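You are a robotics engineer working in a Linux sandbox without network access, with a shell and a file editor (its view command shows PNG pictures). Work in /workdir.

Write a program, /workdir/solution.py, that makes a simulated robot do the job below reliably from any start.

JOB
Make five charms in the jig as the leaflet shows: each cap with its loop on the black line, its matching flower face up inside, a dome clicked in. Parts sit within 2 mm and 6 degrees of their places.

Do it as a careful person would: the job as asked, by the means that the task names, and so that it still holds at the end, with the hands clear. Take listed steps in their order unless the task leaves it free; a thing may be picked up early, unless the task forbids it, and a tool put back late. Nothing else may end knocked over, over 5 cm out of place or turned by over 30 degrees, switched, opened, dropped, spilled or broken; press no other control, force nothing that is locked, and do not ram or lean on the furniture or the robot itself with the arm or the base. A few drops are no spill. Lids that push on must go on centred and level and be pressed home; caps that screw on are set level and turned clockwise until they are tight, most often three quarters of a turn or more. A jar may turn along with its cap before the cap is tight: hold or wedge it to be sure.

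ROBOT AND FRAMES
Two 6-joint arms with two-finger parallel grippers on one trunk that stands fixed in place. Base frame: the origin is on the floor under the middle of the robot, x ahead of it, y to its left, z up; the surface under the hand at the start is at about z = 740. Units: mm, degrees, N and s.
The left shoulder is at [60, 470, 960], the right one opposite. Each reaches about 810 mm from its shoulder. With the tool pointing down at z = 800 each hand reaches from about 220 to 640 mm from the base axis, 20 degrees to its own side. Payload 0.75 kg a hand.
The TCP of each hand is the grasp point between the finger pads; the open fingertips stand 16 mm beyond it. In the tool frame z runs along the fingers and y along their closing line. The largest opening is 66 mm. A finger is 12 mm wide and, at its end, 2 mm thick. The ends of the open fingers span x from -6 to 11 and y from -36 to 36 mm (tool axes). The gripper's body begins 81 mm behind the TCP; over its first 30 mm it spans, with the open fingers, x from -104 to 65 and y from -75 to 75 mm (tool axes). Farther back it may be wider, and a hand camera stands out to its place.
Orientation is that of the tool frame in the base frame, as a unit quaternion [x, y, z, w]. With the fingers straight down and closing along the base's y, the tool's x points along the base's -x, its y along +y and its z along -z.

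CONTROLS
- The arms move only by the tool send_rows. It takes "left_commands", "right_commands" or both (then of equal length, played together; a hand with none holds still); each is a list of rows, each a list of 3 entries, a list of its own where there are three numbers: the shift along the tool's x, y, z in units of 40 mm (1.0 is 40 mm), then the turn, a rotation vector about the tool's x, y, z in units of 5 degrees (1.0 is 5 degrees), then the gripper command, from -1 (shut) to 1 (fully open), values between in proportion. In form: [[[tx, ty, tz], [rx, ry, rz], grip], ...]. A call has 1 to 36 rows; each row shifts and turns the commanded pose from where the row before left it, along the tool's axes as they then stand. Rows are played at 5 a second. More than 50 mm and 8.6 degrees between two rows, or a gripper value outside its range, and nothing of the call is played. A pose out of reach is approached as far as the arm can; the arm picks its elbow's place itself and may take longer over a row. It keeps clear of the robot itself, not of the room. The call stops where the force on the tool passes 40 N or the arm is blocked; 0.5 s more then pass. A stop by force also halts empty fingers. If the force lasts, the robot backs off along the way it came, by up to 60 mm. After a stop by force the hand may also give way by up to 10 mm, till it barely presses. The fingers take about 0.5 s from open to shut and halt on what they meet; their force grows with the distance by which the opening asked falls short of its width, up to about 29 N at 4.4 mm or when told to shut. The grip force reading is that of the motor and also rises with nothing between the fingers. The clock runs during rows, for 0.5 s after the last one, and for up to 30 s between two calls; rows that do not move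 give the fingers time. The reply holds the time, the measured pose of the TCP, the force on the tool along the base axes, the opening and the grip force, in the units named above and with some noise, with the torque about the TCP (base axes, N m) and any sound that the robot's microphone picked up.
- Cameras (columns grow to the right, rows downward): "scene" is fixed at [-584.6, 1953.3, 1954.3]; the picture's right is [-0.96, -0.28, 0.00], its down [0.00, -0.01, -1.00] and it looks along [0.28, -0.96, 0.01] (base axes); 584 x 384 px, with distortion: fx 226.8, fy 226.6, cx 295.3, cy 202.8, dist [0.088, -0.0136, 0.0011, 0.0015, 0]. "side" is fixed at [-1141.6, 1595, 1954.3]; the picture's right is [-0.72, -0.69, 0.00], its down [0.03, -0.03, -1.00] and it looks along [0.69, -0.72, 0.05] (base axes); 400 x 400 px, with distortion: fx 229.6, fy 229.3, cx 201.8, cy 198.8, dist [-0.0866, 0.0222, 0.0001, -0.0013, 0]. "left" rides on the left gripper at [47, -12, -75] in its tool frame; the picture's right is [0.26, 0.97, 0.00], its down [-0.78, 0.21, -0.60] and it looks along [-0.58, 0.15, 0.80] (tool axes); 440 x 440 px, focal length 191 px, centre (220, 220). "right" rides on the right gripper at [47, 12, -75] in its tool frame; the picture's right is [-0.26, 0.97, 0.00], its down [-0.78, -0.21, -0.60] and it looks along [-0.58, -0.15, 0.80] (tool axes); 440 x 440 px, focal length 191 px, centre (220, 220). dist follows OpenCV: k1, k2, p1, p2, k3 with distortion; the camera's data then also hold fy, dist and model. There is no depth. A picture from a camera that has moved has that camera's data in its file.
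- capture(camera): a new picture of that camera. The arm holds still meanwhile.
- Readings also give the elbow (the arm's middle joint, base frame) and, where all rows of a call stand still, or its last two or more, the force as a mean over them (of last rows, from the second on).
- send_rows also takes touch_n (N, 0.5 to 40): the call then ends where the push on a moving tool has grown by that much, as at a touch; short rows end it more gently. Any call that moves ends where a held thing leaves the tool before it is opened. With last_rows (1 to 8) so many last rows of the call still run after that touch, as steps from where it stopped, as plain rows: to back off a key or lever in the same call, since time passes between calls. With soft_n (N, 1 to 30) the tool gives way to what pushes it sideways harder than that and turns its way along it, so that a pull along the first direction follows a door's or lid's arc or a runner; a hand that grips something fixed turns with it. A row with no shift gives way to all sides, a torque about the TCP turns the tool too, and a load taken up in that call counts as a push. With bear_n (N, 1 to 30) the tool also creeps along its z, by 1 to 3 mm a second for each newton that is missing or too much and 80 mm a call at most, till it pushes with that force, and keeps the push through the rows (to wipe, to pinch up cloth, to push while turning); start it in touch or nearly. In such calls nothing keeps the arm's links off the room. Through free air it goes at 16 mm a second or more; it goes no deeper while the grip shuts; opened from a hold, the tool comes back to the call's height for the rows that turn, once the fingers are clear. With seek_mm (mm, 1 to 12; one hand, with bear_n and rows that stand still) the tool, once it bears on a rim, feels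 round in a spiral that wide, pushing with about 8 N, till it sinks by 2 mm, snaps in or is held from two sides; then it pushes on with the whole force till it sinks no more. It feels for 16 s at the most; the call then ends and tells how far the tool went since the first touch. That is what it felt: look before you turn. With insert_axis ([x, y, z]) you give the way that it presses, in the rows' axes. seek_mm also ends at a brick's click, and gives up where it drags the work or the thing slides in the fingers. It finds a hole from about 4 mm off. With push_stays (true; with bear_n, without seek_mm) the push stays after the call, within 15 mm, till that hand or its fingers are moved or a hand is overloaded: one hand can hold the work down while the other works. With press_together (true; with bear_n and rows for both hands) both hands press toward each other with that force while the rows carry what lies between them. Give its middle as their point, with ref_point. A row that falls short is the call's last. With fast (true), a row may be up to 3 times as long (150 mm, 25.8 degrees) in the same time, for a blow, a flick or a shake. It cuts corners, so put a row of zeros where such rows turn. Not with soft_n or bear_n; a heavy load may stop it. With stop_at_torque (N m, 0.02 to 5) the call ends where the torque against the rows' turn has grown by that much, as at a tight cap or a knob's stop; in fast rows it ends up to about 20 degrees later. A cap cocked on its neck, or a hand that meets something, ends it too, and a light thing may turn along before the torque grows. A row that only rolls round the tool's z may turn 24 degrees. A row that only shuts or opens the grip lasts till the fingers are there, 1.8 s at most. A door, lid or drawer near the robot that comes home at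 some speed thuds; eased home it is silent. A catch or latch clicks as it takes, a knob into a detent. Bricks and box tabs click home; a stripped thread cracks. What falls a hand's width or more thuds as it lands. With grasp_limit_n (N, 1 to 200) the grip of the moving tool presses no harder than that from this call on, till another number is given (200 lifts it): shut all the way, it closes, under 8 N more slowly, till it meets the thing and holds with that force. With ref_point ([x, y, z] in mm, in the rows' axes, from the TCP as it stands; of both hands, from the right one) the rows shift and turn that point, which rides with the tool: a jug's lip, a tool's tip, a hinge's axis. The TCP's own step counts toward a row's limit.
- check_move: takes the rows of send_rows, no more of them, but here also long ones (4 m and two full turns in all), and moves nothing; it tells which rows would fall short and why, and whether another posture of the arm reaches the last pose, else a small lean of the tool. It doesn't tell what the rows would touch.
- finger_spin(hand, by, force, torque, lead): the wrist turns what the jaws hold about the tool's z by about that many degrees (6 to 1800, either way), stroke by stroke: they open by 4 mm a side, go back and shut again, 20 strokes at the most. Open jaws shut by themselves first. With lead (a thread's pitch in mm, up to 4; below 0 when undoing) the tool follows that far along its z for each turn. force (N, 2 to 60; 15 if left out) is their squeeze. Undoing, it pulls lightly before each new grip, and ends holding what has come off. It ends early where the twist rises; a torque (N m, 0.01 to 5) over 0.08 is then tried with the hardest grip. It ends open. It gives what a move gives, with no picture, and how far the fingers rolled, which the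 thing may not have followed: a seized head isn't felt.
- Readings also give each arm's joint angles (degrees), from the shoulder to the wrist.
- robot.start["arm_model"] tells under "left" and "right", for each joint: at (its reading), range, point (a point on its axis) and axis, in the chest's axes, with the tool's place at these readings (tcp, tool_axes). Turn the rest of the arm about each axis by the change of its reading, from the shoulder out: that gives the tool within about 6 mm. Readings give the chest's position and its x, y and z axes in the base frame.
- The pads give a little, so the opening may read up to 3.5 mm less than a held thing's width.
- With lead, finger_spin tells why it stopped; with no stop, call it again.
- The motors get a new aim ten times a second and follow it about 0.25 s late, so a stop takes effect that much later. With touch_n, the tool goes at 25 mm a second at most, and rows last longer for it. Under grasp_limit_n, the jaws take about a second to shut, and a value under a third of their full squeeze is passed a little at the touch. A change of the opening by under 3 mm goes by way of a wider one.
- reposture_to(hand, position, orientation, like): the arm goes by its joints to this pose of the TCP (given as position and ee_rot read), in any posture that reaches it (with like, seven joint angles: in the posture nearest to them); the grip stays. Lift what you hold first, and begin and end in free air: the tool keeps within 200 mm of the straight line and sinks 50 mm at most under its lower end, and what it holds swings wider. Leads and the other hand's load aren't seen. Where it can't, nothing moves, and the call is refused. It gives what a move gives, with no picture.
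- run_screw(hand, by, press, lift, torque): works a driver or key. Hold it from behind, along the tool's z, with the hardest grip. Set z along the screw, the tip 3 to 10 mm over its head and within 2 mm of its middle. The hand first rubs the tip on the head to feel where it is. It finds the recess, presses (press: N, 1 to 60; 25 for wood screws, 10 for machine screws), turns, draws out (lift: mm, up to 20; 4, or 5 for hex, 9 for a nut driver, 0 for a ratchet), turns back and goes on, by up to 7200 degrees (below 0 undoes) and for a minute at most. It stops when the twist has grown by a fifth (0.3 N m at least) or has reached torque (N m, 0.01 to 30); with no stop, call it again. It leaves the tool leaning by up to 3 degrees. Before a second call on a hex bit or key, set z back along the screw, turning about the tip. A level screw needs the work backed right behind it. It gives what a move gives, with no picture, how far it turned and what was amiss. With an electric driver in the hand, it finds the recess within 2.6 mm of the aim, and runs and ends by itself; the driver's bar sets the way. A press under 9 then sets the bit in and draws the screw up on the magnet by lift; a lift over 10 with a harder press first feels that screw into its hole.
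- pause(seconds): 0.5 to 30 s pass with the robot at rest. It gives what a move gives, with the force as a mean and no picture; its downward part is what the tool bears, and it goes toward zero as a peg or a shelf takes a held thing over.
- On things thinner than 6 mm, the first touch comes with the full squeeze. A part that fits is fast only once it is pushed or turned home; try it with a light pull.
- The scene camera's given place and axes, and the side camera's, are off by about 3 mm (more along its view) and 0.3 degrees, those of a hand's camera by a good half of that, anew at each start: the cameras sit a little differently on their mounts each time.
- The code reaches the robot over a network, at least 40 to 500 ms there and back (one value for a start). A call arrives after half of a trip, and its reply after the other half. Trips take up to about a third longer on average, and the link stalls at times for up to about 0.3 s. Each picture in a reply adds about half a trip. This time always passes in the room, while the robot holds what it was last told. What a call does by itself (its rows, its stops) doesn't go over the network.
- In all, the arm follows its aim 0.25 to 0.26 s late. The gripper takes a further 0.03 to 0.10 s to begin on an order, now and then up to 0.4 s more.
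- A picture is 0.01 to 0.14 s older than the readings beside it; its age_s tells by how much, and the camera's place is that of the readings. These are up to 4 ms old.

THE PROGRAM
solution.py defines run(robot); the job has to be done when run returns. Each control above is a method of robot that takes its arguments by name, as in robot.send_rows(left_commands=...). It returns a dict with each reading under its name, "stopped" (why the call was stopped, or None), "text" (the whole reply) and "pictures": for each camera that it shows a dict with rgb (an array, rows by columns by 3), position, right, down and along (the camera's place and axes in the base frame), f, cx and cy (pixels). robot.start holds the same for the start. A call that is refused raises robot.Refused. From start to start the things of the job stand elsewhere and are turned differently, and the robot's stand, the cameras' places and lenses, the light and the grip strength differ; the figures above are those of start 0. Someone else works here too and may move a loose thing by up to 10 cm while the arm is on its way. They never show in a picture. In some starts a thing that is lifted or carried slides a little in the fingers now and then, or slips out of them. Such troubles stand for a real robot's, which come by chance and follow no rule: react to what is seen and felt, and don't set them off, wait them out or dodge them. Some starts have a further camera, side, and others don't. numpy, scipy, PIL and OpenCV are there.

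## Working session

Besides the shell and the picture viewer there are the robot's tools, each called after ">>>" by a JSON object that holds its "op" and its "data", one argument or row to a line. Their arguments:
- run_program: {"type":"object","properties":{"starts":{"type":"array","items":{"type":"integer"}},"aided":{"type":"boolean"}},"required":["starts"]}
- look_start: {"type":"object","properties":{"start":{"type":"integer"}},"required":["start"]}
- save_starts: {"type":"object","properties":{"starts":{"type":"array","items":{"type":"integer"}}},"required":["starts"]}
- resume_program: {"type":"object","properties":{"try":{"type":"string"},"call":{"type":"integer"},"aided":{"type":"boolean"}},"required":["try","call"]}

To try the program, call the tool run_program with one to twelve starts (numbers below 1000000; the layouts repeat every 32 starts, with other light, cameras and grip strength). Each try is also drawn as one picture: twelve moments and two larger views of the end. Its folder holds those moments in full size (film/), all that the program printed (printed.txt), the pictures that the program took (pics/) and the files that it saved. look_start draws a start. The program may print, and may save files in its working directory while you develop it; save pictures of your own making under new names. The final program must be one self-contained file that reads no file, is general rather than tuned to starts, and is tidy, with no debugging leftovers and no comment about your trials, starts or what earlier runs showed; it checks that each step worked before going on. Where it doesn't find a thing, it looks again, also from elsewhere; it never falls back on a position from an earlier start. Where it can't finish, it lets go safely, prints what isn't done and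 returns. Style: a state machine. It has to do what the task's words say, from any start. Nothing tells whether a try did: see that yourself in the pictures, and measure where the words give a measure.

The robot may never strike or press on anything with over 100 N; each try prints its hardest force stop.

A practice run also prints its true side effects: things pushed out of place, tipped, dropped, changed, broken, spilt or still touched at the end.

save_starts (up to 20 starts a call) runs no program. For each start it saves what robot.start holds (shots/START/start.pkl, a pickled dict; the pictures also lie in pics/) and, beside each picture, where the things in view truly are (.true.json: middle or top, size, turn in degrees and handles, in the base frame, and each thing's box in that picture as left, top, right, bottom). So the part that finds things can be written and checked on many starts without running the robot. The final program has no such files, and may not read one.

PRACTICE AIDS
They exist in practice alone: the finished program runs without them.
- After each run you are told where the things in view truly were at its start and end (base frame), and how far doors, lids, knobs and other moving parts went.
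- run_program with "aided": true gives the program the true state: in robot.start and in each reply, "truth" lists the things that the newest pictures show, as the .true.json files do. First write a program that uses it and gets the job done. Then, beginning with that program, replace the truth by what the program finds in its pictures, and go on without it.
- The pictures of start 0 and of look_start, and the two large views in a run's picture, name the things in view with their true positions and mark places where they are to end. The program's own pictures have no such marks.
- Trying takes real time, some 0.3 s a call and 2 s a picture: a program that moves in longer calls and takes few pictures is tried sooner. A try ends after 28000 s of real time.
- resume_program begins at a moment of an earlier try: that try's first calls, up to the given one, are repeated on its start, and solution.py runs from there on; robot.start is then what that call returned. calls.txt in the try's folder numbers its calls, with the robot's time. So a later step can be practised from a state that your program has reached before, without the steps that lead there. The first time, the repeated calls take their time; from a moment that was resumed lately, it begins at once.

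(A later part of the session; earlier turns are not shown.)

```bash
cd /workdir && cat src/c_parts.py
```

```text
# ---------------------------------------------------------------------------- the parts

# A part's frame lies in the middle of its underside; a cap's loop points along y.
RIM, FLOOR, FLOOR_RADIUS, TEETH, TEETH_RADIUS, TEETH_DEPTH = 6.0, 1.6, 12.85, 21, 15.04, 0.97
LOOP, LOOP_RADIUS = np.array([0.0, 18.8, 5.6]), 3.4
FLOWER_RADIUS, FLOWER_TOP = 12.72, 1.7
DOME_RADIUS, DOME_WALL, DOME_TOP, POST_RADIUS = 12.7, 4.8, 8.0, 8.85
POST_HEIGHT = 8.0
LEVEL = np.r_[5.0, 5.0, 8.0, 1.0, 1.0, 0.01]  # spreads for fits of a round edge: a part that lies flat,
TIPPED = np.r_[5.0, 5.0, 5.0, 10.0, 10.0, 0.01]  # one that may be tipped,
HELD = np.r_[1.0, 1.0, 1.0, 2.0, 2.0, 0.01]  # one that sits in the fingers as it was taken,
SEATED = np.r_[2.0, 2.0, 0.3, 0.5, 0.5, 0.01]  # and one that rests in the jig


@dataclass(frozen=True)
class Kind:
    name: str
    width: float  # across the fingers
    waist: float  # height at which it is held
    toe: float  # height to which the fingers' lowest corner reaches
    seat: float  # height of its place over the pocket's floor
    squeeze: float  # N


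CAP = Kind("cap", 31.5, 5.8, 2.8, 0.0, 12.0)
FLOWER = Kind("flower", 25.4, 0.85, -1.4, FLOOR, 6.0)
DOME = Kind("dome", 25.4, 3.4, 0.8, FLOOR + FLOWER_TOP, 12.0)


@dataclass(eq=False)
class Part:
    kind: Kind
    colour: int  # None for a dome
    pose: np.ndarray
    merit: float = 0.0  # how clearly it was seen
    footing: float = -POST_HEIGHT  # height of the surface round it, in its own frame
    lining: float = FLOOR  # height of the pale floor or flower in a cap

    @property
    def place(self):
        return self.pose[:3, 3]


def toward_eye(points, eye):
    """How squarely the outside of a part at these points faces the camera, from -1 to 1."""
    return unit(points * (1, 1, 0)) @ unit(eye)


def over_rim(points, eye):
    """Whether these points inside a cap show over its rim."""
    crossing = points + (eye - points) * (RIM - points[:, 2:]) / (eye[2] - points[:, 2:])
    return np.hypot(crossing[:, 0], crossing[:, 1]) < TEETH_RADIUS - 1.2


def floor_model(colour, height=FLOOR):
    edges = arc((0, 0, height), FLOOR_RADIUS, 48, LABEL_RGB[colour] - WHITE_RGB)
    return lambda eye: edges[over_rim(edges.points, eye)]


def teeth_edges(view, t):
    """The cap's toothed outline, where it stands against the background."""
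    def outline(teeth):
        angles, radii = 2 * np.pi * teeth / TEETH, TEETH_RADIUS + TEETH_DEPTH * (4 * np.abs(teeth % 1 - 0.5) - 1)
        return np.c_[radii * np.cos(angles), radii * np.sin(angles), np.full(len(teeth), RIM)]
    teeth = (np.arange(TEETH)[:, None] + (0.16, 0.34, 0.66, 0.84)).ravel()
    points, eye = outline(teeth), view.eye(t)
    away = bearing(-eye)
    wall = np.median(view.colours_at(carry(t, ring(13.8, RIM - 1.3, 12, away - 60, away + 60))), 0)
    contrast = view.colours_at(carry(t, points * (1.2, 1.2, 1))) - wall
    edges = Edges(points, unit(outline(teeth + 0.01) - points), contrast / (np.abs(contrast).sum(1, keepdims=True) + 1))
    return edges[toward_eye(points, eye) < 0.2]


def teeth_turn(view, t):
    """The small turn about its axis that brings the model's teeth onto those in the picture."""
    edges = teeth_edges(view, t)
    points = ring(TEETH_RADIUS, RIM, 8 * TEETH)
    pixels = view.project(carry(t, points))
    use = view.sees(pixels) & (toward_eye(points, view.eye(t)) < 0.2)
    wall = -view.colours(pixels) @ np.median(edges.contrast, 0)
    wall -= np.convolve(np.r_[wall[-4:], wall, wall[:3]], np.ones(8) / 8, "valid")
    return np.degrees(np.angle((use * wall * np.exp(1j * TEETH * np.arctan2(points[:, 1], points[:, 0]))).sum())) / TEETH


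def loop_colours(view, t, turns):
    """The colours inside, on and outside the loop's wire, for the cap at t turned by each of these angles."""
    axes = np.array([about_z(angle).T for angle in turns])
    pixels = [view.project(carry(t, (LOOP + ring(LOOP_RADIUS + d, 0, 16, -30, 210)) @ axes)) for d in (-1.8, 0, 1.8)]
    return [view.colours(at) for at in pixels], view.sees(pixels[1]).mean(1) > 0.7


def loop_strengths(view, t, turns):
    """How clearly a wire loop shows at each of these turns; nothing where the fingers hide that place."""
    colours, seen = loop_colours(view, t, turns)
    inner, wire, outer = np.log(np.array(colours) + 12)
    ridge = np.maximum(wire - np.maximum(inner, outer), 0.5 * (np.minimum(inner, outer) - wire)).max(-1)
    return seen * np.sort(np.clip(ridge, 0, 0.25), 1)[:, :12].mean(1)


def fit_cap(view, t, spread, colour, height=FLOOR, shift=8):
    """A cap's pose, with its turn known only up to whole teeth; height is that of the pale floor or flower in it."""
    floor = floor_model(colour, height)
    rough = view.fit(floor, t, spread, shift, (4, 3, 2))
    if rough.support < 0.6:
        return rough
    t = rough.pose @ pose(about_z(teeth_turn(view, rough.pose)))
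    teeth = teeth_edges(view, t)
    return view.fit(lambda eye: floor(eye) + teeth, t, np.r_[spread[:5], 5.0], 0, (1.5, 1.5, 1.5))


def find_loop(view, t, teeth=TEETH // 2):
    """t turned by at most so many whole teeth so that its loop is where the picture has it; None if that isn't clear."""
    turns = np.arange(-teeth, teeth + 1) * 360 / TEETH
    strengths = loop_strengths(view, t, turns)
    second, best = np.sort(strengths)[-2:]
    return t @ pose(about_z(turns[np.argmax(strengths)])) if best > max(0.03, 1.6 * second) else None


def seated_cap(view, cap):
    """The pose of a cap in a pocket. Its teeth show badly there, so its turn is read from the grey loop on the wood."""
    fit = view.fit(floor_model(cap.colour, cap.lining), cap.pose, SEATED, 4, (3, 2, 1.5))
    if fit.support < 0.7:
        return None
    turns = np.arange(-180, 180, 2.0)
    rough = turns[np.argmax(loop_strengths(view, fit.pose, turns) * np.where(np.abs(turns) < 25, 1.0, 0.5))]
    turns = rough + np.arange(-14, 14.1, 0.5)
    (inner, wire, outer), _ = loop_colours(view, fit.pose, turns)
    wood = np.median(view.colours_at(carry(fit.pose, ring(26, POCKET_DEPTH, 12, 50, 130))), 0)
    grey_wire, grey_outer = (np.clip((rgb / wood) @ (-1, 0, 1), 0, 0.35) for rgb in (wire, outer))
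    bright = np.clip(np.log((wire + 12) / (np.maximum(inner, outer) + 12)).max(-1), 0, 0.25)
    merit = (grey_wire - 0.5 * grey_outer + bright).mean(1)
    weights = np.maximum(merit - 0.85 * merit.max(), 0) + 1e-9
    return fit.pose @ pose(about_z(np.average(turns, weights=weights)))


def flower_model(eye):
    return arc((0, 0, FLOWER_TOP), FLOWER_RADIUS, 48, DARKER)


def post_model(eye):
    edges = arc((0, 0, 0), POST_RADIUS, 48, np.array([0.5, 1, 1]))
    return edges[toward_eye(edges.points, eye * (1, 1, 0)) < 0.15]


def dome_merit(view, t, shifts, count=36):
    """How well the outline of a clear dome shows at t, shifted by each of these in its own axes.

    The outline may be brighter or darker than what is behind it, so only its roughness counts,
    against that of the background just outside.
    """
    spokes, eyes = ring(DOME_RADIUS, 0, count), view.eye(t) - shifts
    far = unit(eyes) @ spokes.T < DOME_RADIUS ** 2 / np.linalg.norm(eyes, axis=1, keepdims=True)
    points = shifts[:, None] + spokes + far[..., None] * (0, 0, DOME_WALL)
    pixels = view.project(carry(t, points))
    along = unit(view.project(carry(t, points + 0.01 * np.cross((0, 0, 1), spokes))) - pixels)
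    outward = along[..., ::-1] * (-1, 1)
    deep, inner, a, b, c = (sum(view.shades(pixels + d * outward + k * along) for k in (-1.2, 0, 1.2)) / 3
                            for d in (-1.6, -0.3, 1.2, 2.7, 4.2))
    slope = (c - a) / 3
    rough = np.maximum(np.abs(inner - a + 1.5 * slope), np.abs(deep - a + 2.8 * slope))
    calm = 1.5 * np.abs(a - 2 * b + c)
    seen = view.sees(pixels + 2 * outward) & view.sees(pixels - outward)
    return (seen * (rough - calm) / (rough + calm + 0.03)).sum(1) / np.maximum(seen.sum(1), count / 2)


def fit_dome(view, t, spread):
    """A dome's pose from its outline alone; only its place is fitted."""
    ray = view.eye(t) / view.eye(t)[2]
    across = np.arange(-1, 1.01, 0.08) * 2.5 * min(spread[0], 2.4)
    shifts = np.array([(x, y, 0) + z * ray for z in np.linspace(-2, 2, 9) * min(spread[2], 4) for x in across for y in across])
    merit = dome_merit(view, t, shifts)
    weight = 40 * merit - 0.5 * np.square(shifts / spread[:3]).sum(1)
    best = int(np.argmax(weight))
    weight = np.exp(weight - weight[best])
    return Fit(t @ pose(None, weight @ shifts / weight.sum()), float(merit[best]), 0, None)


def refit(view, part, spread, shift=6):
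    """The part's pose in this view, starting from where it is thought to be; None if it doesn't show there."""
    if part.kind is CAP:
        fit, least = fit_cap(view, part.pose, spread, part.colour, part.lining, shift), 0.72
    elif part.kind is FLOWER:
        fit, least = view.fit(flower_model, part.pose, spread, shift, (3, 2, 1.5, 1.5)), 0.65
    elif part.footing < 0:
        fit, least = view.fit(post_model, part.pose, spread, shift, (3, 2, 1.5, 1.5)), 0.85
    else:
        fit, least = fit_dome(view, part.pose, spread), 0.36
    return fit.pose if fit.support > least else None


# ---------------------------------------------------------------------------- spotting parts

CHROMA_AXES = np.array([1.0, -0.5 + 0.866j, -0.5 - 0.866j], np.complex64)
TINTS, BROWN = (2.0, 50.0, -148.0, 133.0, -74.0), 22.0  # directions of chroma


def chroma(rgb):
    """Hue and saturation as a complex number, whatever the strength of the light."""
    return np.log(rgb + 10) @ CHROMA_AXES


def tint(chromas, direction):
    """How strongly colours lean toward this direction and no other."""
    turned = chromas * np.complex64(np.exp(-1j * np.radians(direction)))
    return np.maximum(turned.real - np.abs(turned.imag), 0)


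def colours_round(view, t, radius, z):
    return view.colours_at(carry(t, ring(radius, z, 16)))


class Chart:
    """A view's chroma redrawn from straight above, for things at one level."""
    MARGIN = 18  # cells
    CELL = 1.5

    def __init__(self, view, level):
        eye = view.camera[:3, 3]
        half = 1.25 * (eye[2] - level) + self.MARGIN * self.CELL
        ticks = np.arange(-half, half, self.CELL)
        self.points = np.stack(np.broadcast_arrays(eye[0] + ticks, eye[1] + ticks[:, None], level), -1)
        pixels = view.project(self.points)
        self.chroma = chroma(view.colours(pixels))
        self.free = view.sees(pixels) & (unit(eye - self.points)[..., 2] > 0.6)

    def _around(self, image, radius, count=12):
        size = len(image) - 2 * self.MARGIN
        corners = self.MARGIN + (ring(radius, 0, count)[:, :2] / self.CELL).round().astype(int)
        return np.array([image[j:j + size, i:i + size] for i, j in corners])

    def around(self, radius):
        """For each cell, the chroma on a circle round it."""
        return self._around(self.chroma, radius)

    def peaks(self, merits, least):
        """The places round which the merit is high in most directions, as (merit, point)."""
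        merit = np.sort(merits * self._around(self.free, 14), 0)[2:7].mean(0).astype(np.float32)
        top = (merit > least) & (merit == cv2.dilate(merit, np.ones((17, 17))))
        return zip(merit[top], self._around(self.points, 0, 1)[0][top])


def shows_flower(view, t, colour):
    """Whether a flower of this colour lies face up at t."""
    petals, margin = (chroma(colours_round(view, t, radius, FLOWER_TOP)) for radius in (5.5, 11.2))
    return np.median(tint(petals - margin[np.argsort(np.abs(margin))[:8]].mean(), TINTS[colour])) > 0.15


def looks_right(view, part):
    """Whether the colours in and round a fitted part are those of its kind."""
    if part.kind is FLOWER:
        return shows_flower(view, part.pose, part.colour)
    if part.kind is CAP:
        floor, wall = (colours_round(view, part.pose, *at) for at in ((11.5, part.lining), (14.2, RIM - 1)))
        coloured = np.median(tint(chroma(wall) - chroma(floor), TINTS[part.colour])) > 0.12
        return coloured and np.median(np.abs(chroma(floor))) < 0.36 and np.median(floor) > 1.35 * np.median(wall)
    post, beside = (colours_round(view, part.pose, radius, 0) for radius in (5.0, 17.0))
    brown = np.sort(tint(chroma(post), BROWN))[2] > np.sort(tint(chroma(beside), BROWN))[-4] + 0.06
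    return brown and np.sort(np.abs(chroma(post)))[-3] < 0.55 and np.median(post) < 1.1 * np.median(beside)


def spot_parts(view, level):
    """The caps, the flowers and the domes on posts that this view shows at about that level."""
    chart, found = Chart(view, level), []

    def consider(kind, colour, height, peaks):
        for merit, point in peaks:
            part = Part(kind, colour, pose(None, point - (0, 0, height)), float(merit))
            part.pose = refit(view, part, LEVEL, 4)
            if part.pose is not None and looks_right(view, part):
                if kind is CAP and (turned := find_loop(view, part.pose)) is not None:
                    part.pose = turned
                found.append(part)

    middle, beside = chart.around(5.5), chart.around(16)
    walls, outside = [chart.around(r) - middle for r in (12, 14, 16.5)], chart.around(22) - middle
    for colour, direction in enumerate(TINTS):
        wall = np.max([tint(wall, direction) for wall in walls], 0) - 0.4 * tint(outside, direction)
        consider(CAP, colour, 4.0, chart.peaks(wall * (np.abs(middle) < 0.4), 0.12))
        consider(FLOWER, colour, FLOWER_TOP, chart.peaks(tint(middle, direction) - tint(beside, direction), 0.25))
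    consider(DOME, None, 0.0, chart.peaks(tint(chart.around(4), BROWN) - tint(beside, BROWN), 0.1))
    return found


def spot_loose_domes(view, point, levels):
    """Domes that lie on a surface within 70 mm of point, the clearest first."""
    ticks = np.arange(-70, 70.1, 1.0)
    shifts = np.stack(np.broadcast_arrays(ticks, ticks[:, None], 0.0), -1)
    found = []
    for level in levels:
        t = pose(None, (point[0], point[1], level))
        merit = dome_merit(view, t, shifts.reshape(-1, 3), 24).reshape(len(ticks), -1).astype(np.float32)
        merit *= merit == cv2.dilate(merit, np.ones((15, 15)))
        for best in np.argsort(-merit, axis=None)[:3]:
            fit = fit_dome(view, shifted(t, shifts.reshape(-1, 3)[best]), np.r_[1.0, 1.0, 2.0])
            if fit.support > 0.42:
                found.append(Part(DOME, None, fit.pose, fit.support, 0.0))
    return sorted(found, key=lambda part: -part.merit)
```

```bash
cd /workdir && cat src/d_arm.py src/d_plan.py
```

```text
# ---------------------------------------------------------------------------- the arms

class Setback(Exception):
    """A step didn't work; the job can go on by looking again."""


def tip_of(tool):
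    return carry(tool, TIP)


def tool_with_tip(axes, tip):
    return pose(axes, np.asarray(tip, float) - axes @ TIP)


class Arm:
    """One arm with its gripper and camera. All poses are true ones, by way of the calibration.

    Friction makes each joint stop short of its aim. That lag is learnt for both directions and added to
    the aim on the way; at the end the aim is put in the middle between them, so that the joint doesn't creep on.
    """
    SCATTER = np.array([0.06, 0.13, 0.18, 0.13, 0.22])  # of a joint's small step, degrees
    STIFFNESS = np.array([80.0, 230.0, 150.0, 30.0, 70.0, 12.0])  # N m per radian

    def __init__(self, robot, side, calibration):
        self.robot, self.side, self.calibration = robot, side, calibration
        self.mount, self.gains = None, np.ones(3)
        self.grip = FULL_OPENING
        self.sounds = []
        self.lag = {1: np.array([0.3, 0.2, 0.55, 0.15, 0.1, 0.25]), -1: np.array([-0.3, -1.1, -0.15, -0.15, -0.3, -0.25])}
        self.lessons = {1: np.zeros(6), -1: np.zeros(6)}
        self._read(robot.start)
        self.aim = self.q.copy()

    def _read(self, reply):
        read = pose(from_quaternion(reply[self.side + "_ee_rot"]), reply[self.side + "_position"])
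        self.q = blend_readings(self.side, read, np.delete(reply[self.side + "_joint angles"], 2))
        self.opening = float(reply[self.side + "_width"])
        self.sounds += [line for line in reply["text"].splitlines() if line.startswith("heard")]

    @property
    def tool(self):
        return self.calibration.tool(self.side, self.q)

    @property
    def tip(self):
        return tip_of(self.tool)

    def joints(self, tool):
        return self.calibration.joints(self.side, tool)

    def look(self):
        picture = self.robot.capture(camera=self.side)["pictures"][self.side]
        u, _, v = np.linalg.svd(np.array([picture["right"], picture["down"], picture["along"]]).T)
        self.q = joints_at(self.side, pose(u @ v, picture["position"]) @ inverse(CAMERA_MOUNT[self.side]))
        view = View(picture, self.tool, CAMERA_MOUNT[self.side], self.opening, self.gains)
        if self.mount is None:
            self.mount = fit_mount(view, self.opening)
        return view if self.mount is None else View(picture, self.tool, self.mount, self.opening, self.gains)

    def reposture(self, tool):
        """Goes to a pose in free air by the joints. Unlike rows, this also fixes what the commanded pose is."""
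        aim = self.joints(tool) + self._lags()
        asked = tool_at(self.side, aim)
        self._read(self.robot.reposture_to(hand=self.side, position=asked[:3, 3].tolist(),
                                           orientation=to_quaternion(asked).tolist(), like=np.insert(aim, 2, 0).tolist()))
        self.aim = aim

    def play(self, aims, **options):
        """Sends these joint aims as rows."""
        rows = []
        for aim in aims:
            aim = np.r_[aim[:2], max(aim[2], 22.0), aim[3:]]
            step = difference(tool_at(self.side, self.aim), tool_at(self.side, aim))
            for parts in range(int(max(norm(step[:3]) / 42, norm(step[3:]) / 7.5)) + 1, 0, -1):
                following = self.aim + (aim - self.aim) / parts
                step = difference(tool_at(self.side, self.aim), tool_at(self.side, following))
                rows.append([(step[:3] / 40).tolist(), (step[3:] / 5).tolist(), 2 * self.grip / FULL_OPENING - 1])
                self.aim = following
        for first in range(0, len(rows), 36):
            reply = self.robot.send_rows(**{self.side + "_commands": rows[first:first + 36]}, **options)
            self._read(reply)
            if reply["stopped"]:
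                self.aim = self.q + (0 if "now the measured" in reply["text"] + reply["stopped"] else self._lags())
                raise Setback(f"the {self.side} arm was {reply['stopped']}")

    def set_grip(self, opening, **options):
        self.grip = float(np.clip(opening, 0.0, FULL_OPENING))
        self.play([self.aim], **options)

    def _lags(self, way=0):
        """The lags of joints that turn that way (1 or -1) or rest (0)."""
        return (self.lag[1] + self.lag[-1] + way * (self.lag[1] - self.lag[-1])) / 2

    def _arrive(self, aims, target, way, rate):
        """Plays aims that lead to the joint angles target, and learns from how far the joints miss them."""
        self.play(aims + [aims[-1], target + self._lags()])
        for w in (1, -1):
            share, fresh = np.abs(way) * np.where(way == w, 1.0, 0.4), 1 / (1 + self.lessons[w])
            self.lag[w] = self.lag[w] + share * np.maximum(rate, fresh) * np.clip(target - self.q, -0.45 - fresh, 0.45 + fresh)
            self.lessons[w] += way == w

    def _line(self, start, goal, step, swing):
        """Poses from start to goal: the tip goes straight, and the hand turns the way its wrist allows."""
        ends = []
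        for tool in (start, goal):
            ahead = bearing(wrist_of(self.side, tool))
            heading = ahead + wrap(heading_of(tool) - ahead)
            ends.append((tip_of(tool), heading, about_z(-heading) @ tool[:3, :3]))
        (p0, h0, r0), (p1, h1, r1) = ends
        tipping = turn_vector(r0.T @ r1)
        count = int(np.ceil(max(norm(p1 - p0) / step, np.hypot(h1 - h0, norm(tipping)) / swing))) + 1
        for s in np.arange(1, count + 1) / count:
            s = 0.5 * s + 0.5 * s * s * (3 - 2 * s)
            tool = tool_with_tip(about_z(h0 + s * (h1 - h0)) @ r0 @ turn(s * tipping), p0 + s * (p1 - p0))
            yield within_reach(self.side, tool, WRIST_REACH + 3)

    def move(self, *goals, step=30.0, swing=6.0):
        """Goes through the goals on straight lines, by at most about step mm and swing degrees a row."""
        aims, start, anchor, way = [], self.tool, self.q.copy(), np.zeros(6)
        for goal in goals:
            for tool in self._line(start, goal, step, swing):
                q = self.joints(tool)
                going = np.abs(q - anchor) > 0.08
                way, anchor = np.where(going, np.sign(q - anchor), way), np.where(going, q, anchor)
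                aims.append(q + self._lags(way))
            start = goal
        self._arrive(aims, q, way, 0.3)

    def travel(self, goal, level):
        """Goes to the goal with the tip no lower than level on the way, unless the goal is right beside it."""
        if flat_distance(self.tip, tip_of(goal)) < 15 and norm(difference(self.tool, goal)[3:]) < 15:
            self.move(goal, step=15.0)
        else:
            self.move(*(above(t, level - tip_of(t)[2]) for t in (self.tool, goal) if tip_of(t)[2] < level - 1), goal)

    def _slopes(self, point):
        """How a point that rides with the tool moves with each joint, in mm per degree."""
        return np.array([carry(self.calibration.tool(self.side, self.q + 0.01 * e), point) - carry(self.tool, point)
                         for e in np.eye(6)]).T / 0.01

    def pushes(self, point, direction, forces):
        """Presses ever harder, yielding after each force. The aims are those that load the soft joints
        as such a force at point does, so that the point doesn't wander sideways."""
        slopes, start = self._slopes(point), carry(self.tool, point)
        per_newton = direction @ slopes * np.degrees(1) ** 2 / 1000 / self.STIFFNESS
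        aim = self.q + self._lags(np.clip(per_newton / 0.05, -1, 1))
        for force in forces:
            moved = carry(self.tool, point) - start
            aside = moved - (moved @ direction) * direction
            aim[:3] -= 0.7 * np.linalg.solve(slopes[:, :3], aside)
            self.play([aim + force * per_newton] * 2)
            yield (carry(self.tool, point) - start) @ direction

    def _nudge(self, goal, point, tolerance):
        """The joint steps that best take out a small error. Each joint that moves adds scatter, so few do."""
        def error(q):
            tool = self.calibration.tool(self.side, q)
            return np.r_[(carry(goal, point) - carry(tool, point)) / tolerance, turn_vector(goal @ inverse(tool))[:2] / 1.3]
        now = error(self.q)
        slope = np.array([(now - error(self.q + 0.05 * e)) / 0.05 for e in np.eye(6)[:5]]).T
        options = []
        for joints in (list(c) for n in (1, 2, 3, 4, 5) for c in itertools.combinations(range(5), n)):
            steps = np.zeros(6)
            steps[joints] = np.linalg.solve(slope[:, joints].T @ slope[:, joints] + 0.3 * np.eye(len(joints)), slope[:, joints].T @ now)
            cost = norm(now - slope @ steps[:5]) ** 2 + 0.5 * norm(slope[:, joints] * self.SCATTER[joints]) ** 2
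            options.append((cost, steps))
        return min(options, key=lambda option: option[0])[1]

    def settle(self, goal, tolerance, point=TIP, spin=1.5, tries=8):
        """Corrects till point, which rides with the tool, is within tolerance (flat, upright) of its goal."""
        for attempt in range(tries + 1):
            error, twist = carry(goal, point) - carry(self.tool, point), difference(self.tool, goal)[3:]
            placed = np.hypot(*error[:2]) < tolerance[0] and abs(error[2]) < tolerance[1] and norm(twist[:2]) < 2.5
            if placed and abs(twist[2]) < spin or attempt == tries:
                return placed and abs(twist[2]) < spin
            steps = np.zeros(6) if placed else self._nudge(goal, point, np.array(tolerance)[[0, 0, 1]])
            left = difference(self.calibration.tool(self.side, self.q + steps), goal)[5]
            steps[5] = MIRROR[self.side] * left * (abs(left) > 0.6 * spin)
            self._arrive([self.q + steps + self._lags(np.sign(steps))], self.q + steps, np.sign(steps), 0.4)


# ---------------------------------------------------------------------------- choosing grips

FINGER_FACE = np.array([(-6.4, 0, 0.6), (-1.3, 0, 15.6), (9.0, 0, 15.6), (11.4, 0, 0.6)])
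FINGER_CORNERS = np.array([(9, 0, 15.6), (-1.3, 0, 15.6), (9, 2, 15.6), (-1.3, 2, 15.6), (10.5, 6, 7), (-4, 5, 7),
                           (12, 10, -2), (-7, 8, -2), (16.5, 26, -28), (-16, 20, -28), (25, 30, -48)])
BODY_CORNERS = np.array([(x, y, -81.0) for x in (-104, -20, 65) for y in (-75, -38, 0, 38, 75)])
LEANS = np.array([-18, -12, -6, 0, 6, 12, 18, 24, 29, 34, 38, 42])
HEADINGS = np.arange(0, 360, 10)
SPARE = 12.0  # how much wider than a part the fingers open beside it
TABLE, POST_LEVEL = 740.0, 17.0  # about the table's height, and that of the posts' tops over it


def grip_on(waist, toe, heading, lean):
    """The tool's pose in a part's frame: the fingers' faces cross the waist right beside the part's middle."""
    axes = leaning(heading, lean)
    heights = FINGER_FACE @ axes[2]
    heights += toe - waist - heights.min()
    crossings = [a + (b - a) * ha / (ha - hb) for a, b, ha, hb in zip(FINGER_FACE, FINGER_FACE[1:], heights, heights[1:])
                 if ha * hb < 0]
    return pose(axes, (0, 0, waist) - axes @ np.mean(crossings, 0))


def hand_points(opening):
    fingers = FINGER_CORNERS + (0, opening / 2, 0)
    return np.vstack([fingers, fingers * (1, -1, 1), BODY_CORNERS])


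def strain(side, tool):
    """How awkward a pose is for the arm; infinite where it should not be asked for."""
    reach, q = norm(wrist_of(side, tool)), joints_at(side, tool)
    if reach > WRIST_REACH or not 20 < q[4] < 118 or abs(q[5]) > 162 or tool[2, 2] > -0.64 or tool[2, 0] > 0.42:
        return np.inf
    return (max(0.0, reach - 540) / 5 + max(0.0, reach - 574) / 2 + max(0.0, 30 - q[4]) + max(0.0, abs(q[5]) - 145) / 2
            + (q[5] / 110) ** 2 + (q[3] / 25) ** 2)


def jig_distance(jig, points):
    local = carry(inverse(jig), points)
    return np.linalg.norm(np.maximum(np.c_[np.abs(local[:, :2]) - JIG_HALF, local[:, 2]], 0), axis=1)


def crowding(part, tool, jig, others):
    """The cost of having the open hand near the jig or other parts, or one finger lower than the other."""
    points, gap = carry(tool, hand_points(part.kind.width + SPARE)), 10.0
    if jig_distance(jig, [part.place])[0] > 5 and part.place[2] < carry(jig, (*carry(inverse(jig), part.place)[:2], -6))[2]:
        gap = min(gap, jig_distance(jig, points).min())
    for other in others:
        beside = np.linalg.norm(points[:, :2] - other[:2], axis=1) - 16
        gap = min(gap, np.hypot(np.maximum(beside, 0), np.maximum(points[:, 2] - other[2] - 7, 0)).min())
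    askew = 0.0 if jig_distance(jig, [part.place])[0] <= 5 else np.degrees(abs(tool[2, 1]))
    return max(0.0, 7 - gap) ** 2 + askew


def viewpoint(side, point, distance, swing=0.0, lean=None):
    """A pose from which the hand's camera sees point, with the tip about that distance from it."""
    if lean is None:
        lean = np.clip((flat_distance(point, SHOULDER[side]) - 520) / 4.5, 0, 32)
    axes = leaning(bearing(point - SHOULDER[side]) + swing, lean)
    return within_reach(side, tool_with_tip(axes, point - distance * axes[:, 2]), 565.0)


class Routes:
    """The costs of all ways of bringing a part to its seat: at once, or by way of a spot on the table,
    where it is put down and taken anew. Tables run over arm, lean and heading."""

    def __init__(self, part, seat, spots):
        self.part, self.seat, kind = part, seat, part.kind
        self.grips = np.array([[grip_on(kind.waist, max(kind.toe, part.footing), heading, lean) for heading in HEADINGS]
                               for lean in LEANS])
        self.handling = np.abs(LEANS)[:, None] / 3 + (LEANS[:, None] < 0) + 0.0 * HEADINGS
        self.seating = self._strains(seat)
        if kind is CAP:
            self.handling[:, np.abs(np.cos(np.radians(HEADINGS))) > 0.7] = np.inf  # the loop would be between the pads
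        else:
            self.seating[:] = self.seating.min(2, keepdims=True)
        self.relays, self.relaying = [], np.full_like(self.seating, np.inf)
        for spot in spots:
            table = self._strains(pose(None, spot))
            for k, heading in enumerate(HEADINGS):
                there = np.roll(table, -k, 2)
                onward = (there + self.handling + self.seating).min() + (40 if kind is FLOWER else 10)
                self.relays.append((onward, pose(about_z(heading), spot)))
                self.relaying = np.minimum(self.relaying, there + onward)

    def _strains(self, t):
        return np.array([[[strain(side, tool) for tool in row] for row in t @ self.grips] for side in SIDES])

    def best_grip(self, side_in_use, further_cost):
        """The arm and the tool's pose in the part's frame."""
        costs = self._strains(self.part.pose) + self.handling + np.minimum(self.seating, self.relaying)
        costs += np.array([1.5 * (side != side_in_use) for side in SIDES])[:, None, None]
        for index in map(tuple, np.argwhere(np.isfinite(costs))):
            costs[index] += further_cost(SIDES[index[0]], self.part.pose @ self.grips[index[1:]])
        best = np.unravel_index(np.argmin(costs), costs.shape)
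        if not np.isfinite(costs[best]):
            raise Setback("it lies out of reach")
        return SIDES[best[0]], self.grips[best[1:]]

    def best_relay(self, side, held):
        """The cost and the pose of putting the held part down on the table."""
        return min(((min(onward, 999) + strain(side, t @ inverse(held)), t) for onward, t in self.relays),
                   key=lambda option: option[0], default=(np.inf, None))
```

```bash
cd /workdir && cat src/e_task.py
```

```text
# ---------------------------------------------------------------------------- the job

class State(Enum):
    WAKE = auto()
    CALIBRATE = auto()
    CHOOSE = auto()
    SEARCH = auto()
    APPROACH = auto()
    GRASP = auto()
    CARRY = auto()
    PLACE = auto()
    SET_DOWN = auto()
    INSPECT = auto()
    PRESS = auto()
    RECOVER = auto()
    FINISH = auto()
    DONE = auto()


@dataclass
class Charm:
    """What is known to be in one pocket."""
    cap: np.ndarray = None  # its pose in the jig's frame, once it sits right
    flower: bool = False
    dome: bool = False  # laid in
    clicked: bool = False
    reviewed: bool = False
    abandoned: bool = False

    def lacks(self, kind):
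        return self.cap is None if kind is CAP else not self.flower if kind is FLOWER else not self.clicked


LEAFLET = [(0, CAP), (0, FLOWER), (0, DOME)] + [(pocket, kind) for kind in (CAP, FLOWER, DOME) for pocket in (1, 2, 3, 4)]
# Views of the jig that bring every joint into play: mm along it, distance, swing and lean.
CALIBRATION_VIEWS = ((0, 130, 0, 20), (-50, 90, 55, 12), (0, 120, 105, 0), (40, 130, 25, 28), (-40, 70, 0, 35),
                     (-30, 100, 0, -8), (30, 60, -25, 20), (50, 90, -55, 12), (0, 120, -105, 0))
SEARCH_POINTS = [np.array([x, y, TABLE + POST_LEVEL]) for x in (540, 400, 280) for y in (230, 60, -60, -230)]
MOST_SETBACKS, MOST_STATES = 8, 900


def pocket_pose(pocket):
    return pose(None, (pocket_x(pocket), POCKET_Y, -POCKET_DEPTH))


class Job:
    def __init__(self, robot):
        self.robot, self.calibration = robot, Calibration()
        self.arms = {side: Arm(robot, side, self.calibration) for side in SIDES}
        self.arm = None  # the one in use; the other is parked
        self.calibrated = set()
        self.charms = [Charm() for _ in COLOURS]
        self.pocket, self.kind = LEAFLET[0]  # the step at hand
        self.setbacks = Counter()
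        self.sightings, self.posts = [], []  # loose parts, and the places of emptied posts
        self.lost_at = None  # where the part of this step was last had
        self.part, self.grip = None, None  # the part at hand, and the tool's pose in its frame
        self.held = None  # its pose in the tool frame
        self.turn = 0.0  # how a round part is to be turned in its seat
        self.failed_grips = []
        self.jig = None  # as last seen by the arm in use

    def run(self):
        handlers = {State.WAKE: self.wake, State.CALIBRATE: self.calibrate, State.CHOOSE: self.choose,
                    State.SEARCH: self.search, State.APPROACH: self.approach, State.GRASP: self.grasp,
                    State.CARRY: self.carry, State.PLACE: self.place, State.SET_DOWN: self.set_down,
                    State.INSPECT: self.inspect, State.PRESS: self.press, State.RECOVER: self.recover,
                    State.FINISH: self.finish}
        state, count = State.WAKE, 0
        while state is not State.DONE:
            count += 1
            try:
                state = handlers[state]()
            except (Setback, self.robot.Refused, np.linalg.LinAlgError) as setback:
                print(f"{COLOURS[self.pocket]} {self.kind.name}, {state.name.lower()}: {setback}")
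                self.setbacks[self.pocket, self.kind] += 1
                state = State.DONE if state is State.FINISH else State.RECOVER
            if count > MOST_STATES and state is not State.DONE:
                state = State.FINISH
        self.report()

    def report(self):
        for pocket, kind in LEAFLET:
            if self.charms[pocket].lacks(kind):
                print(f"Not done: the {kind.name} of the {COLOURS[pocket]} charm.")
        if not any(self.charms[pocket].lacks(kind) for pocket, kind in LEAFLET):
            print("All five charms are made.")

    # ------------------------------------------------------------------ moving and looking

    @property
    def charm(self):
        return self.charms[self.pocket]

    @property
    def safe_level(self):
        """A height at which the fingertips and what they hold pass over everything."""
        if self.jig is None:
            return JIG_TOP + 50
        return max(carry(self.jig, (x, y, 0))[2] for x in (-140, 140) for y in (-36, 36)) + (24 if self.held is not None else 32)

    @staticmethod
    def parking(side):
        return tool_with_tip(leaning(30 * MIRROR[side], 0), (300, -330 * MIRROR[side], 900))

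    def use(self, side):
        if self.arm is not None and self.arm.side != side:
            self.arm.travel(self.parking(self.arm.side), self.safe_level)
            self.jig = self.calibration.jig
        self.arm = self.arms[side]

    def go(self, goal):
        self.arm.travel(goal, self.safe_level)

    def look_at(self, point, distance, swing=0.0):
        """A view of point from the nearer arm, or from the one that holds a part."""
        if self.held is None:
            self.use(min(SIDES, key=lambda side: flat_distance(point, SHOULDER[side]) - 40 * (self.arms[side] is self.arm)))
            self.arm.grip = FULL_OPENING
        self.go(viewpoint(self.arm.side, point, distance, swing))
        return self.arm.look()

    def see_jig(self, view):
        """Takes the jig's pose from this view if it shows there."""
        if self.held is not None:
            view.hide(carry(view.tool @ self.held, np.vstack([ring(17, 0, 12), ring(17, DOME_TOP, 12)])))
        filled = {pocket for pocket, charm in enumerate(self.charms) if charm.cap is not None}
        fit = fit_jig(view, self.calibration.jig, filled)
        if fit is None or tilt_of(fit.pose) > 20 or abs(fit.pose[2, 3] - JIG_TOP) > 40:
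            return False
        if self.calibration.jig is None:
            self.calibration.forget_jig(fit.pose)
        seen = inverse(view.tool) @ fit.pose
        self.calibration.learn(self.arm.side, self.arm.q, seen, fit.covariance)
        view.tool = self.arm.tool
        self.jig = view.tool @ seen
        return True

    def find_jig(self):
        last = np.array([420.0, 0.0, JIG_TOP]) if self.jig is None else self.jig[:3, 3]
        for point in [last] + sorted(SEARCH_POINTS, key=lambda point: flat_distance(point, last)):
            if self.see_jig(self.look_at(point, 150)):
                return
        raise Setback("the jig isn't to be seen")

    def in_a_pocket(self, place, pockets=range(5)):
        return any(flat_distance(place, (self.jig @ pocket_pose(pocket))[:3, 3]) < 7 for pocket in pockets)

    def footing_of(self, part):
        """The height of the surface round a part: it sits on a post, in a pocket or flat on something."""
        if jig_distance(self.jig, [part.place])[0] < 5:
            return POCKET_DEPTH if part.kind is CAP and self.in_a_pocket(part.place) else 0.0
        return 0.0 if part.place[2] < self.post_level(part.place) - 5.5 else -POST_HEIGHT

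    def post_level(self, near):
        """The height of the posts' tops, on which nearly all parts begin."""
        places = sorted(self.posts + [part.place for part in self.sightings], key=lambda place: flat_distance(place, near))
        return np.median([place[2] for place in places[:9]]) if places else TABLE + POST_LEVEL

    def note_parts(self, view, level=TABLE + POST_LEVEL):
        """Remembers the loose parts that this view shows, and returns them."""
        filled = [pocket for pocket, charm in enumerate(self.charms) if charm.cap is not None]
        parts = [part for part in spot_parts(view, level) if part.place[2] > TABLE - 15
                 and not self.in_a_pocket(part.place, filled if part.merit > 0.22 else range(5))
                 and not (part.kind is DOME and any(flat_distance(part.place, post) < 20 for post in self.posts))]
        for part in parts:
            self.forget(part.place)
            self.sightings.append(part)
        for part in parts:
            part.footing = -POST_HEIGHT if part.kind is DOME else self.footing_of(part)
        return parts

    def forget(self, place):
        self.sightings = [other for other in self.sightings if flat_distance(other.place, place) > 22]

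    def wanted(self, part):
        """Whether this is a part for the step at hand. A cap that holds its flower is spotted as a flower."""
        kind = FLOWER if self.kind is CAP and self.charm.flower else self.kind
        return part.kind is kind and (kind is DOME or part.colour == self.pocket)

    def take_up(self, part):
        """Makes a sighting the part at hand."""
        if part.kind is not self.kind:
            part = Part(CAP, part.colour, above(part.pose, -FLOOR), part.merit, part.footing, FLOOR + FLOWER_TOP)
            part.footing = self.footing_of(part)
        self.part = part

    # ------------------------------------------------------------------ planning

    def seat(self):
        """Where the part of this step belongs, as the pose of the cap's underside."""
        cap = self.charm.cap
        return self.jig @ (pocket_pose(self.pocket) if cap is None else cap)

    def routes(self):
        table = self.post_level((0, 0)) - POST_LEVEL
        spots = [np.array([x, y, table]) for x in (265, 320) for y in (0, -50, 50, -100, 100, -150, 150)]
        spots = [spot for spot in spots if jig_distance(self.jig, [spot])[0] > 70
                 and all(flat_distance(spot, other.place) > 60 for other in self.sightings if other is not self.part)]
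        return Routes(self.part, self.seat(), spots[:3])

    def plan_grip(self):
        part = self.part
        others = [other.place for other in self.sightings if flat_distance(other.place, part.place) > 22]
        others += [post - (0, 0, 7) for post in self.posts if flat_distance(post, part.place) > 12]
        others = [place for place in others if flat_distance(place, part.place) < 70]

        def further_cost(side, tool):
            failures = sum(side == failed and norm(difference(tool, t)[3:]) < 15 for failed, t in self.failed_grips)
            return crowding(part, tool, self.jig, others) + 4 * failures

        side, self.grip = self.routes().best_grip(self.arm.side, further_cost)
        self.use(side)

    def release_pose(self, turn):
        """The tool's pose that holds the part over its seat, with the fingers just clear of the jig or the cap's rim."""
        tool = inverse(self.held)
        lowest = carry(tool, hand_points(self.kind.width + 4))[:, 2].min()
        lift = (POCKET_DEPTH + 1.5 if self.kind is CAP else RIM + 2.0) - lowest
        return self.seat() @ pose(about_z(turn), (0, 0, max(lift, 1.0))) @ tool

    # ------------------------------------------------------------------ states

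    def wake(self):
        for side, arm in self.arms.items():
            arm.reposture(self.parking(side))
            arm.set_grip(FULL_OPENING)
            arm.look()
        return State.CALIBRATE

    def calibrate(self):
        """Each arm looks at the jig from many poses, which shows how it differs from its readings."""
        if self.jig is None:
            self.find_jig()
        side = self.arm.side if self.arm.side not in self.calibrated else next(s for s in SIDES if s not in self.calibrated)
        self.use(side)
        gains, misses = [], 0
        for along, distance, swing, lean in CALIBRATION_VIEWS:
            goal = viewpoint(side, carry(self.jig, (along, 0, 0)), distance, swing, lean)
            if not np.isfinite(strain(side, goal)):
                continue
            self.go(goal)
            view = self.arm.look()
            if self.see_jig(view):
                gains.append(colour_gains(view, self.jig))
                if len(gains) > 3:
                    self.note_parts(view)
            elif (misses := misses + 1) == 2:
                self.find_jig()
                self.use(side)
        if len(gains) < 4 or self.arm.mount is None:
            raise Setback(f"the {side} camera shows too little of the jig or of its own fingers")
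        gains = [gain for gain in gains if gain is not None]
        self.arm.gains = self.arm.gains * (np.median(gains, 0) if gains else 1)
        self.calibrated.add(side)
        return State.CHOOSE if len(self.calibrated) == 2 else State.CALIBRATE

    def choose(self):
        self.part, self.lost_at, self.failed_grips = None, None, []
        for self.pocket, self.kind in LEAFLET:
            if self.charm.lacks(self.kind) and not self.charm.abandoned:
                return State.PRESS if self.kind is DOME and self.charm.dome else State.SEARCH
        for self.pocket, charm in enumerate(self.charms):
            if not charm.reviewed and not charm.abandoned:
                charm.reviewed = True
                return State.INSPECT
        return State.FINISH

    def search(self):
        """Finds the part for this step: first round where it was lost, if it was, else among those seen so far."""
        if self.lost_at is not None:
            centre, self.lost_at = np.r_[self.lost_at[:2], TABLE + POST_LEVEL], None
            for offset in np.vstack([np.zeros(3), ring(65, 0, 4)]):
                view = self.look_at(centre + offset, 70)
                self.see_jig(view)
                parts = self.note_parts(view)
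                if self.kind is DOME:
                    parts = self.loose_domes(view, centre + offset)
                for part in filter(self.wanted, parts):
                    self.take_up(part)
                    return State.APPROACH
        start = {CAP: 230, FLOWER: 0, DOME: -230}[self.kind] if not self.sightings else self.arm.tip[1]
        for point in [None] + sorted(SEARCH_POINTS, key=lambda point: 3 * abs(point[0] - 540) + abs(point[1] - start)):
            if point is not None:
                view = self.look_at(point, 100)
                self.see_jig(view)
                self.note_parts(view)
            parts = list(filter(self.wanted, self.sightings))
            if parts:
                self.take_up(min(parts, key=lambda part: flat_distance(part.place, self.seat()[:3, 3]) if part.kind is DOME
                                 else -part.merit))
                return State.APPROACH
        raise Setback("it isn't to be seen")

    def loose_domes(self, view, point):
        levels = tuple(self.post_level(point) - (POST_LEVEL, POST_HEIGHT)) + ((self.jig[2, 3],) if jig_distance(self.jig, [point])[0] < 70 else ())
        taken = self.posts + [part.place for part in self.sightings]
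        return [dome for dome in spot_loose_domes(view, point, levels)
                if not self.in_a_pocket(dome.place) and all(flat_distance(dome.place, place) > 10 for place in taken)]

    def see_part(self, view):
        """Takes the pose of the part at hand from this view; the part may have been moved meanwhile."""
        part = self.part
        seen = refit(view, part, LEVEL, 10)
        on_sight = part.kind is DOME and part.footing >= 0
        if seen is None or not on_sight and not looks_right(view, replace(part, pose=seen)):
            self.forget(part.place)
            parts = list(filter(self.wanted, self.note_parts(view)))
            if not parts:
                self.lost_at = part.place
                raise Setback("it isn't where it was seen")
            self.take_up(min(parts, key=lambda other: flat_distance(other.place, part.place)))
            part, seen = self.part, self.part.pose
        part.pose = seen
        if part.kind is not DOME and part.footing <= 0:
            part.footing = self.footing_of(part)
        if part.footing < 0:
            part.pose = pose(about_z(bearing(seen[:3, 0])), part.place)
        elif part.kind is not DOME and (tipped := refit(view, part, TIPPED, 0)) is not None and tilt_of(tipped) > 4:
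            part.pose = tipped

    def approach(self):
        """Hovers over the part, looking and planning anew till the picture agrees with the plan."""
        turn_seen, planned, height = self.kind is not CAP, None, 40.0
        for _ in range(7):
            if planned is None:
                self.plan_grip()
                planned = self.part.pose
            self.arm.grip, before = FULL_OPENING, self.part.pose
            self.go(above(before @ self.grip, height))
            view = self.arm.look()
            self.note_parts(view)
            self.see_part(view)
            if self.kind is CAP and (turned := find_loop(view, self.part.pose)) is not None:
                self.part.pose, turn_seen = turned, True
            change = difference(planned, self.part.pose)
            if not turn_seen:
                self.failed_grips.append((self.arm.side, before @ self.grip))
            if not turn_seen or norm(change[:3]) > 12 or norm(change[3:]) > 8:
                planned = None
            elif height < 25 and norm(difference(before, self.part.pose)[:3]) < 4:
                return State.GRASP
            height = 18.0 if norm(self.part.place - before[:3, 3]) < 30 else 40.0
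        raise Setback("the pictures of it don't agree")

    def grasp(self):
        arm, part = self.arm, self.part
        goal = part.pose @ self.grip
        if part.footing >= part.kind.toe - 0.5:
            goal = above(goal, -0.5 - 0.5 * len(self.failed_grips))  # so that the fingertips rest on the surface
        self.failed_grips.append((arm.side, goal))
        arm.grip = part.kind.width + SPARE
        arm.move(above(goal, 6), goal, step=8.0)
        arm.settle(goal, (0.9, 0.7), tries=8 if part.footing < 0 else 4)
        if norm(arm.tip - tip_of(goal)) > 3.5:
            raise Setback("the fingers don't get round it")
        arm.set_grip(0, grasp_limit_n=part.kind.squeeze)
        self.forget(part.place)
        self.lost_at = part.place
        if part.footing < 0 or part.place[2] > self.post_level(part.place) - 7 and jig_distance(self.jig, [part.place])[0] > 5:
            self.posts.append(part.place)
        if abs(arm.opening - part.kind.width + 0.5) > 2.5:
            arm.set_grip(part.kind.width + SPARE)
            raise Setback("the fingers missed it")
        self.held = inverse(arm.tool) @ part.pose
        self.held[1, 3] = 0.0
        self.failed_grips = []
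        arm.move(above(arm.tool, 25), step=10.0)
        self.see_held(arm.look())
        return State.CARRY

    def holding(self):
        return self.held is not None and self.arm.opening > self.kind.width - 5

    def see_held(self, view):
        """Takes the part's pose in the fingers from this view, as it may have slid there."""
        if not self.holding():
            raise Setback("it has slipped from the fingers")
        part = replace(self.part, pose=view.tool @ self.held, footing=0.0)
        firm, slid = refit(view, part, HELD, 3), None
        if self.kind is not DOME:
            slid = refit(view, part, TIPPED, 8)
        if slid is not None and (firm is None or norm(difference(firm, slid)[:3]) > 2 or norm(difference(firm, slid)[3:5]) > 6):
            firm = slid
        if firm is None:
            return
        if self.kind is CAP and (turned := find_loop(view, firm, 2)) is not None:
            firm = turned
        self.held = inverse(view.tool) @ firm

    def carry(self):
        """Brings the part over its seat, till the picture shows both where they are expected."""
        for _ in range(4):
            def cost(turn):
                tool = self.release_pose(turn)
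                return strain(self.arm.side, tool) + norm(difference(self.arm.tool, tool)[3:]) / 60
            self.turn = min([0] if self.kind is CAP else HEADINGS, key=cost)
            if cost(self.turn) > 14 and self.routes().best_relay(self.arm.side, self.held)[0] + 8 < cost(self.turn):
                return State.SET_DOWN
            if not np.isfinite(cost(self.turn)):
                raise Setback("there is no way to its place")
            goal = self.release_pose(self.turn)
            self.go(above(goal, 16))
            view = self.arm.look()
            self.see_held(view)
            if not self.see_jig(view):
                self.find_jig()
                continue
            change = difference(goal, self.release_pose(self.turn))
            if norm(change[:3]) < 7 and norm(change[3:]) < 6:
                return State.PLACE
        raise Setback("the pictures of its place don't agree")

    def place(self):
        arm, goal, middle = self.arm, self.release_pose(self.turn), self.held[:3, 3]
        arm.move(above(goal, 4), step=8.0)
        arm.settle(above(goal, 4), (1.5, 1.8), middle, tries=3)
        arm.move(goal, step=3.0)
        arm.settle(goal, (0.8 if self.kind is CAP else 0.6, 1.2), middle, 1.5 if self.kind is CAP else 5.0, tries=12)
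        if not self.holding():
            raise Setback("it has slipped from the fingers")
        if flat_distance(carry(arm.tool, middle), carry(goal, middle)) > 1.3:
            raise Setback("the hand doesn't come to rest over its place")
        arm.sounds.clear()
        self.let_go()
        self.charm.dome |= self.kind is DOME
        self.charm.clicked |= self.kind is DOME and any("snap" in sound for sound in arm.sounds)
        return State.INSPECT

    def let_go(self):
        arm = self.arm
        self.lost_at, self.held = arm.tip, None
        arm.set_grip(self.kind.width + 8)
        arm.move(above(arm.tool, 22), step=10.0)
        arm.set_grip(FULL_OPENING)

    def set_down(self):
        """Puts the part on the table, turned so that a new grip can bring it to its seat."""
        arm, (cost, spot) = self.arm, self.routes().best_relay(self.arm.side, self.held)
        if not np.isfinite(cost):
            raise Setback("there is no free spot to put it down")
        goal = spot @ inverse(self.held)
        self.go(above(goal, 10))
        arm.settle(above(goal, 10), (3.0, 2.0), tries=2)
        for height in np.arange(6.0, -18.0, -3.0):
            arm.move(above(goal, height), step=3.0)
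            if arm.tip[2] - tip_of(goal)[2] > height + 3.0:
                break
        if not self.holding():
            raise Setback("it has slipped from the fingers")
        self.part = replace(self.part, pose=arm.tool @ self.held, footing=0.0)
        self.let_go()
        return State.CHOOSE if self.charm.abandoned else State.APPROACH

    def inspect(self):
        """Looks at the pocket of this step and goes on by what is in it."""
        charm, seat = self.charm, self.seat()
        near = flat_distance(self.arm.tip, seat[:3, 3]) < 12 and self.arm.opening > FULL_OPENING - 3
        view = self.arm.look() if near else self.look_at(seat[:3, 3], 40)
        if not self.see_jig(view) or norm(self.seat()[:3, 3] - seat[:3, 3]) > 25:
            self.find_jig()
            view = self.look_at(self.seat()[:3, 3], 40)
            self.see_jig(view)
        place = self.jig @ pocket_pose(self.pocket)
        flower = charm.flower or shows_flower(view, self.seat() @ pose(None, (0, 0, FLOOR)), self.pocket)
        cap = Part(CAP, self.pocket, self.seat(), 1.0, POCKET_DEPTH, FLOOR + FLOWER_TOP * flower)
        cap.pose = seated_cap(view, cap)
        charm.cap = None
        if cap.pose is None or norm(difference(place, cap.pose)[:2]) > 2.2:
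            self.kind, self.lost_at = CAP, place[:3, 3]
            raise Setback("it isn't in its pocket")
        if abs(difference(place, cap.pose)[5]) > 3.5 and charm.dome == charm.clicked:
            self.kind, self.part = CAP, cap
            self.setbacks[self.pocket, CAP] += 1
            print(f"{COLOURS[self.pocket]} cap: its loop is {difference(place, cap.pose)[5]:.0f} degrees off the line")
            return State.APPROACH if self.setbacks[self.pocket, CAP] <= MOST_SETBACKS else State.RECOVER
        charm.cap, charm.flower = pose(None, carry(inverse(self.jig), cap.place)), bool(flower)
        charm.cap[2, 3] = -POCKET_DEPTH
        if self.kind is FLOWER and not flower:
            self.lost_at = place[:3, 3]
            return State.SEARCH
        return State.CHOOSE

    def press(self):
        """Presses the dome's top with the shut fingertips till it clicks."""
        seat, top = self.seat(), DOME.seat + DOME_TOP
        options = [(side, seat @ grip_on(top + 0.3, top, heading, lean), lean)
                   for side in SIDES for lean in LEANS for heading in HEADINGS]
        side, goal, _ = min(options, key=lambda o: strain(*o[:2]) + abs(o[2]) / 2 + 4 * (o[0] != self.arm.side)
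                            + norm(difference(self.arm.tool, o[1])[3:]) / 60)
        self.use(side)
        arm, grip = self.arm, inverse(seat) @ goal
        if flat_distance(arm.tip, seat[:3, 3]) > 12 or norm(difference(arm.tool, goal)[3:]) > 10:
            self.go(above(goal, 18))
            if not self.see_jig(arm.look()) or norm(self.seat()[:3, 3] - seat[:3, 3]) > 10:
                return State.INSPECT
        seat = self.seat()
        goal, point = seat @ grip, carry(inverse(grip), (0, 0, top))
        arm.sounds.clear()
        arm.set_grip(7.0, grasp_limit_n=200)
        arm.move(above(goal, 7), above(goal, 3.5), step=8.0)
        arm.settle(above(goal, 3.5), (1.0, 1.0), point, 5.0)
        for sunk in arm.pushes(point, -seat[:3, 2], (2, 4, 6, 8, 10, 12, 15, 18, 22)):
            self.charm.clicked = any("snap" in sound for sound in arm.sounds)
            if self.charm.clicked or sunk > 7.5:
                break
        arm.move(above(arm.tool, 22), step=10.0)
        arm.set_grip(FULL_OPENING)
        if not self.charm.clicked:
            if sunk > 7.5:
                self.charm.dome, self.lost_at = False, seat[:3, 3]
            raise Setback("there is no dome in the cap" if sunk > 7.5 else "it hasn't clicked")
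        return State.INSPECT

    def recover(self):
        """Gets the hand into free air after a setback, and decides how to go on."""
        given_up = self.setbacks[self.pocket, self.kind] > MOST_SETBACKS
        if self.setbacks[self.pocket, self.kind] > MOST_SETBACKS + 3 or given_up and len(self.calibrated) < 2:
            return State.FINISH
        self.charm.abandoned |= given_up
        if self.arm is None:
            return State.WAKE
        arm = self.arm
        if self.held is not None and not self.holding():
            self.lost_at, self.held = arm.tip, None
        elif self.held is None and arm.opening > 10:
            arm.grip = min(arm.opening + 6, FULL_OPENING)
        arm.move(above(arm.tool, max(10.0, self.safe_level + 15 - arm.tip[2])), step=12.0)
        arm.reposture(within_reach(arm.side, above(arm.tool, 15), 570.0))
        if len(self.calibrated) < 2:
            return State.CALIBRATE
        if self.held is not None:
            return State.SET_DOWN if given_up else State.CARRY
        if given_up:
            return State.CHOOSE
        if self.lost_at is not None and self.in_reach_of_seat(self.lost_at) or self.kind is DOME and self.charm.dome:
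            return State.INSPECT
        return State.SEARCH

    def in_reach_of_seat(self, place):
        return self.charm.cap is not None and self.kind is FLOWER and flat_distance(place, self.seat()[:3, 3]) < 40

    def finish(self):
        if self.arm is not None:
            if self.holding():
                self.arm.move(above(self.arm.tool, TABLE + 35 - self.arm.tip[2]), step=8.0)
                self.let_go()
            self.go(self.parking(self.arm.side))
        return State.DONE


def run(robot):
    Job(robot).run()
```

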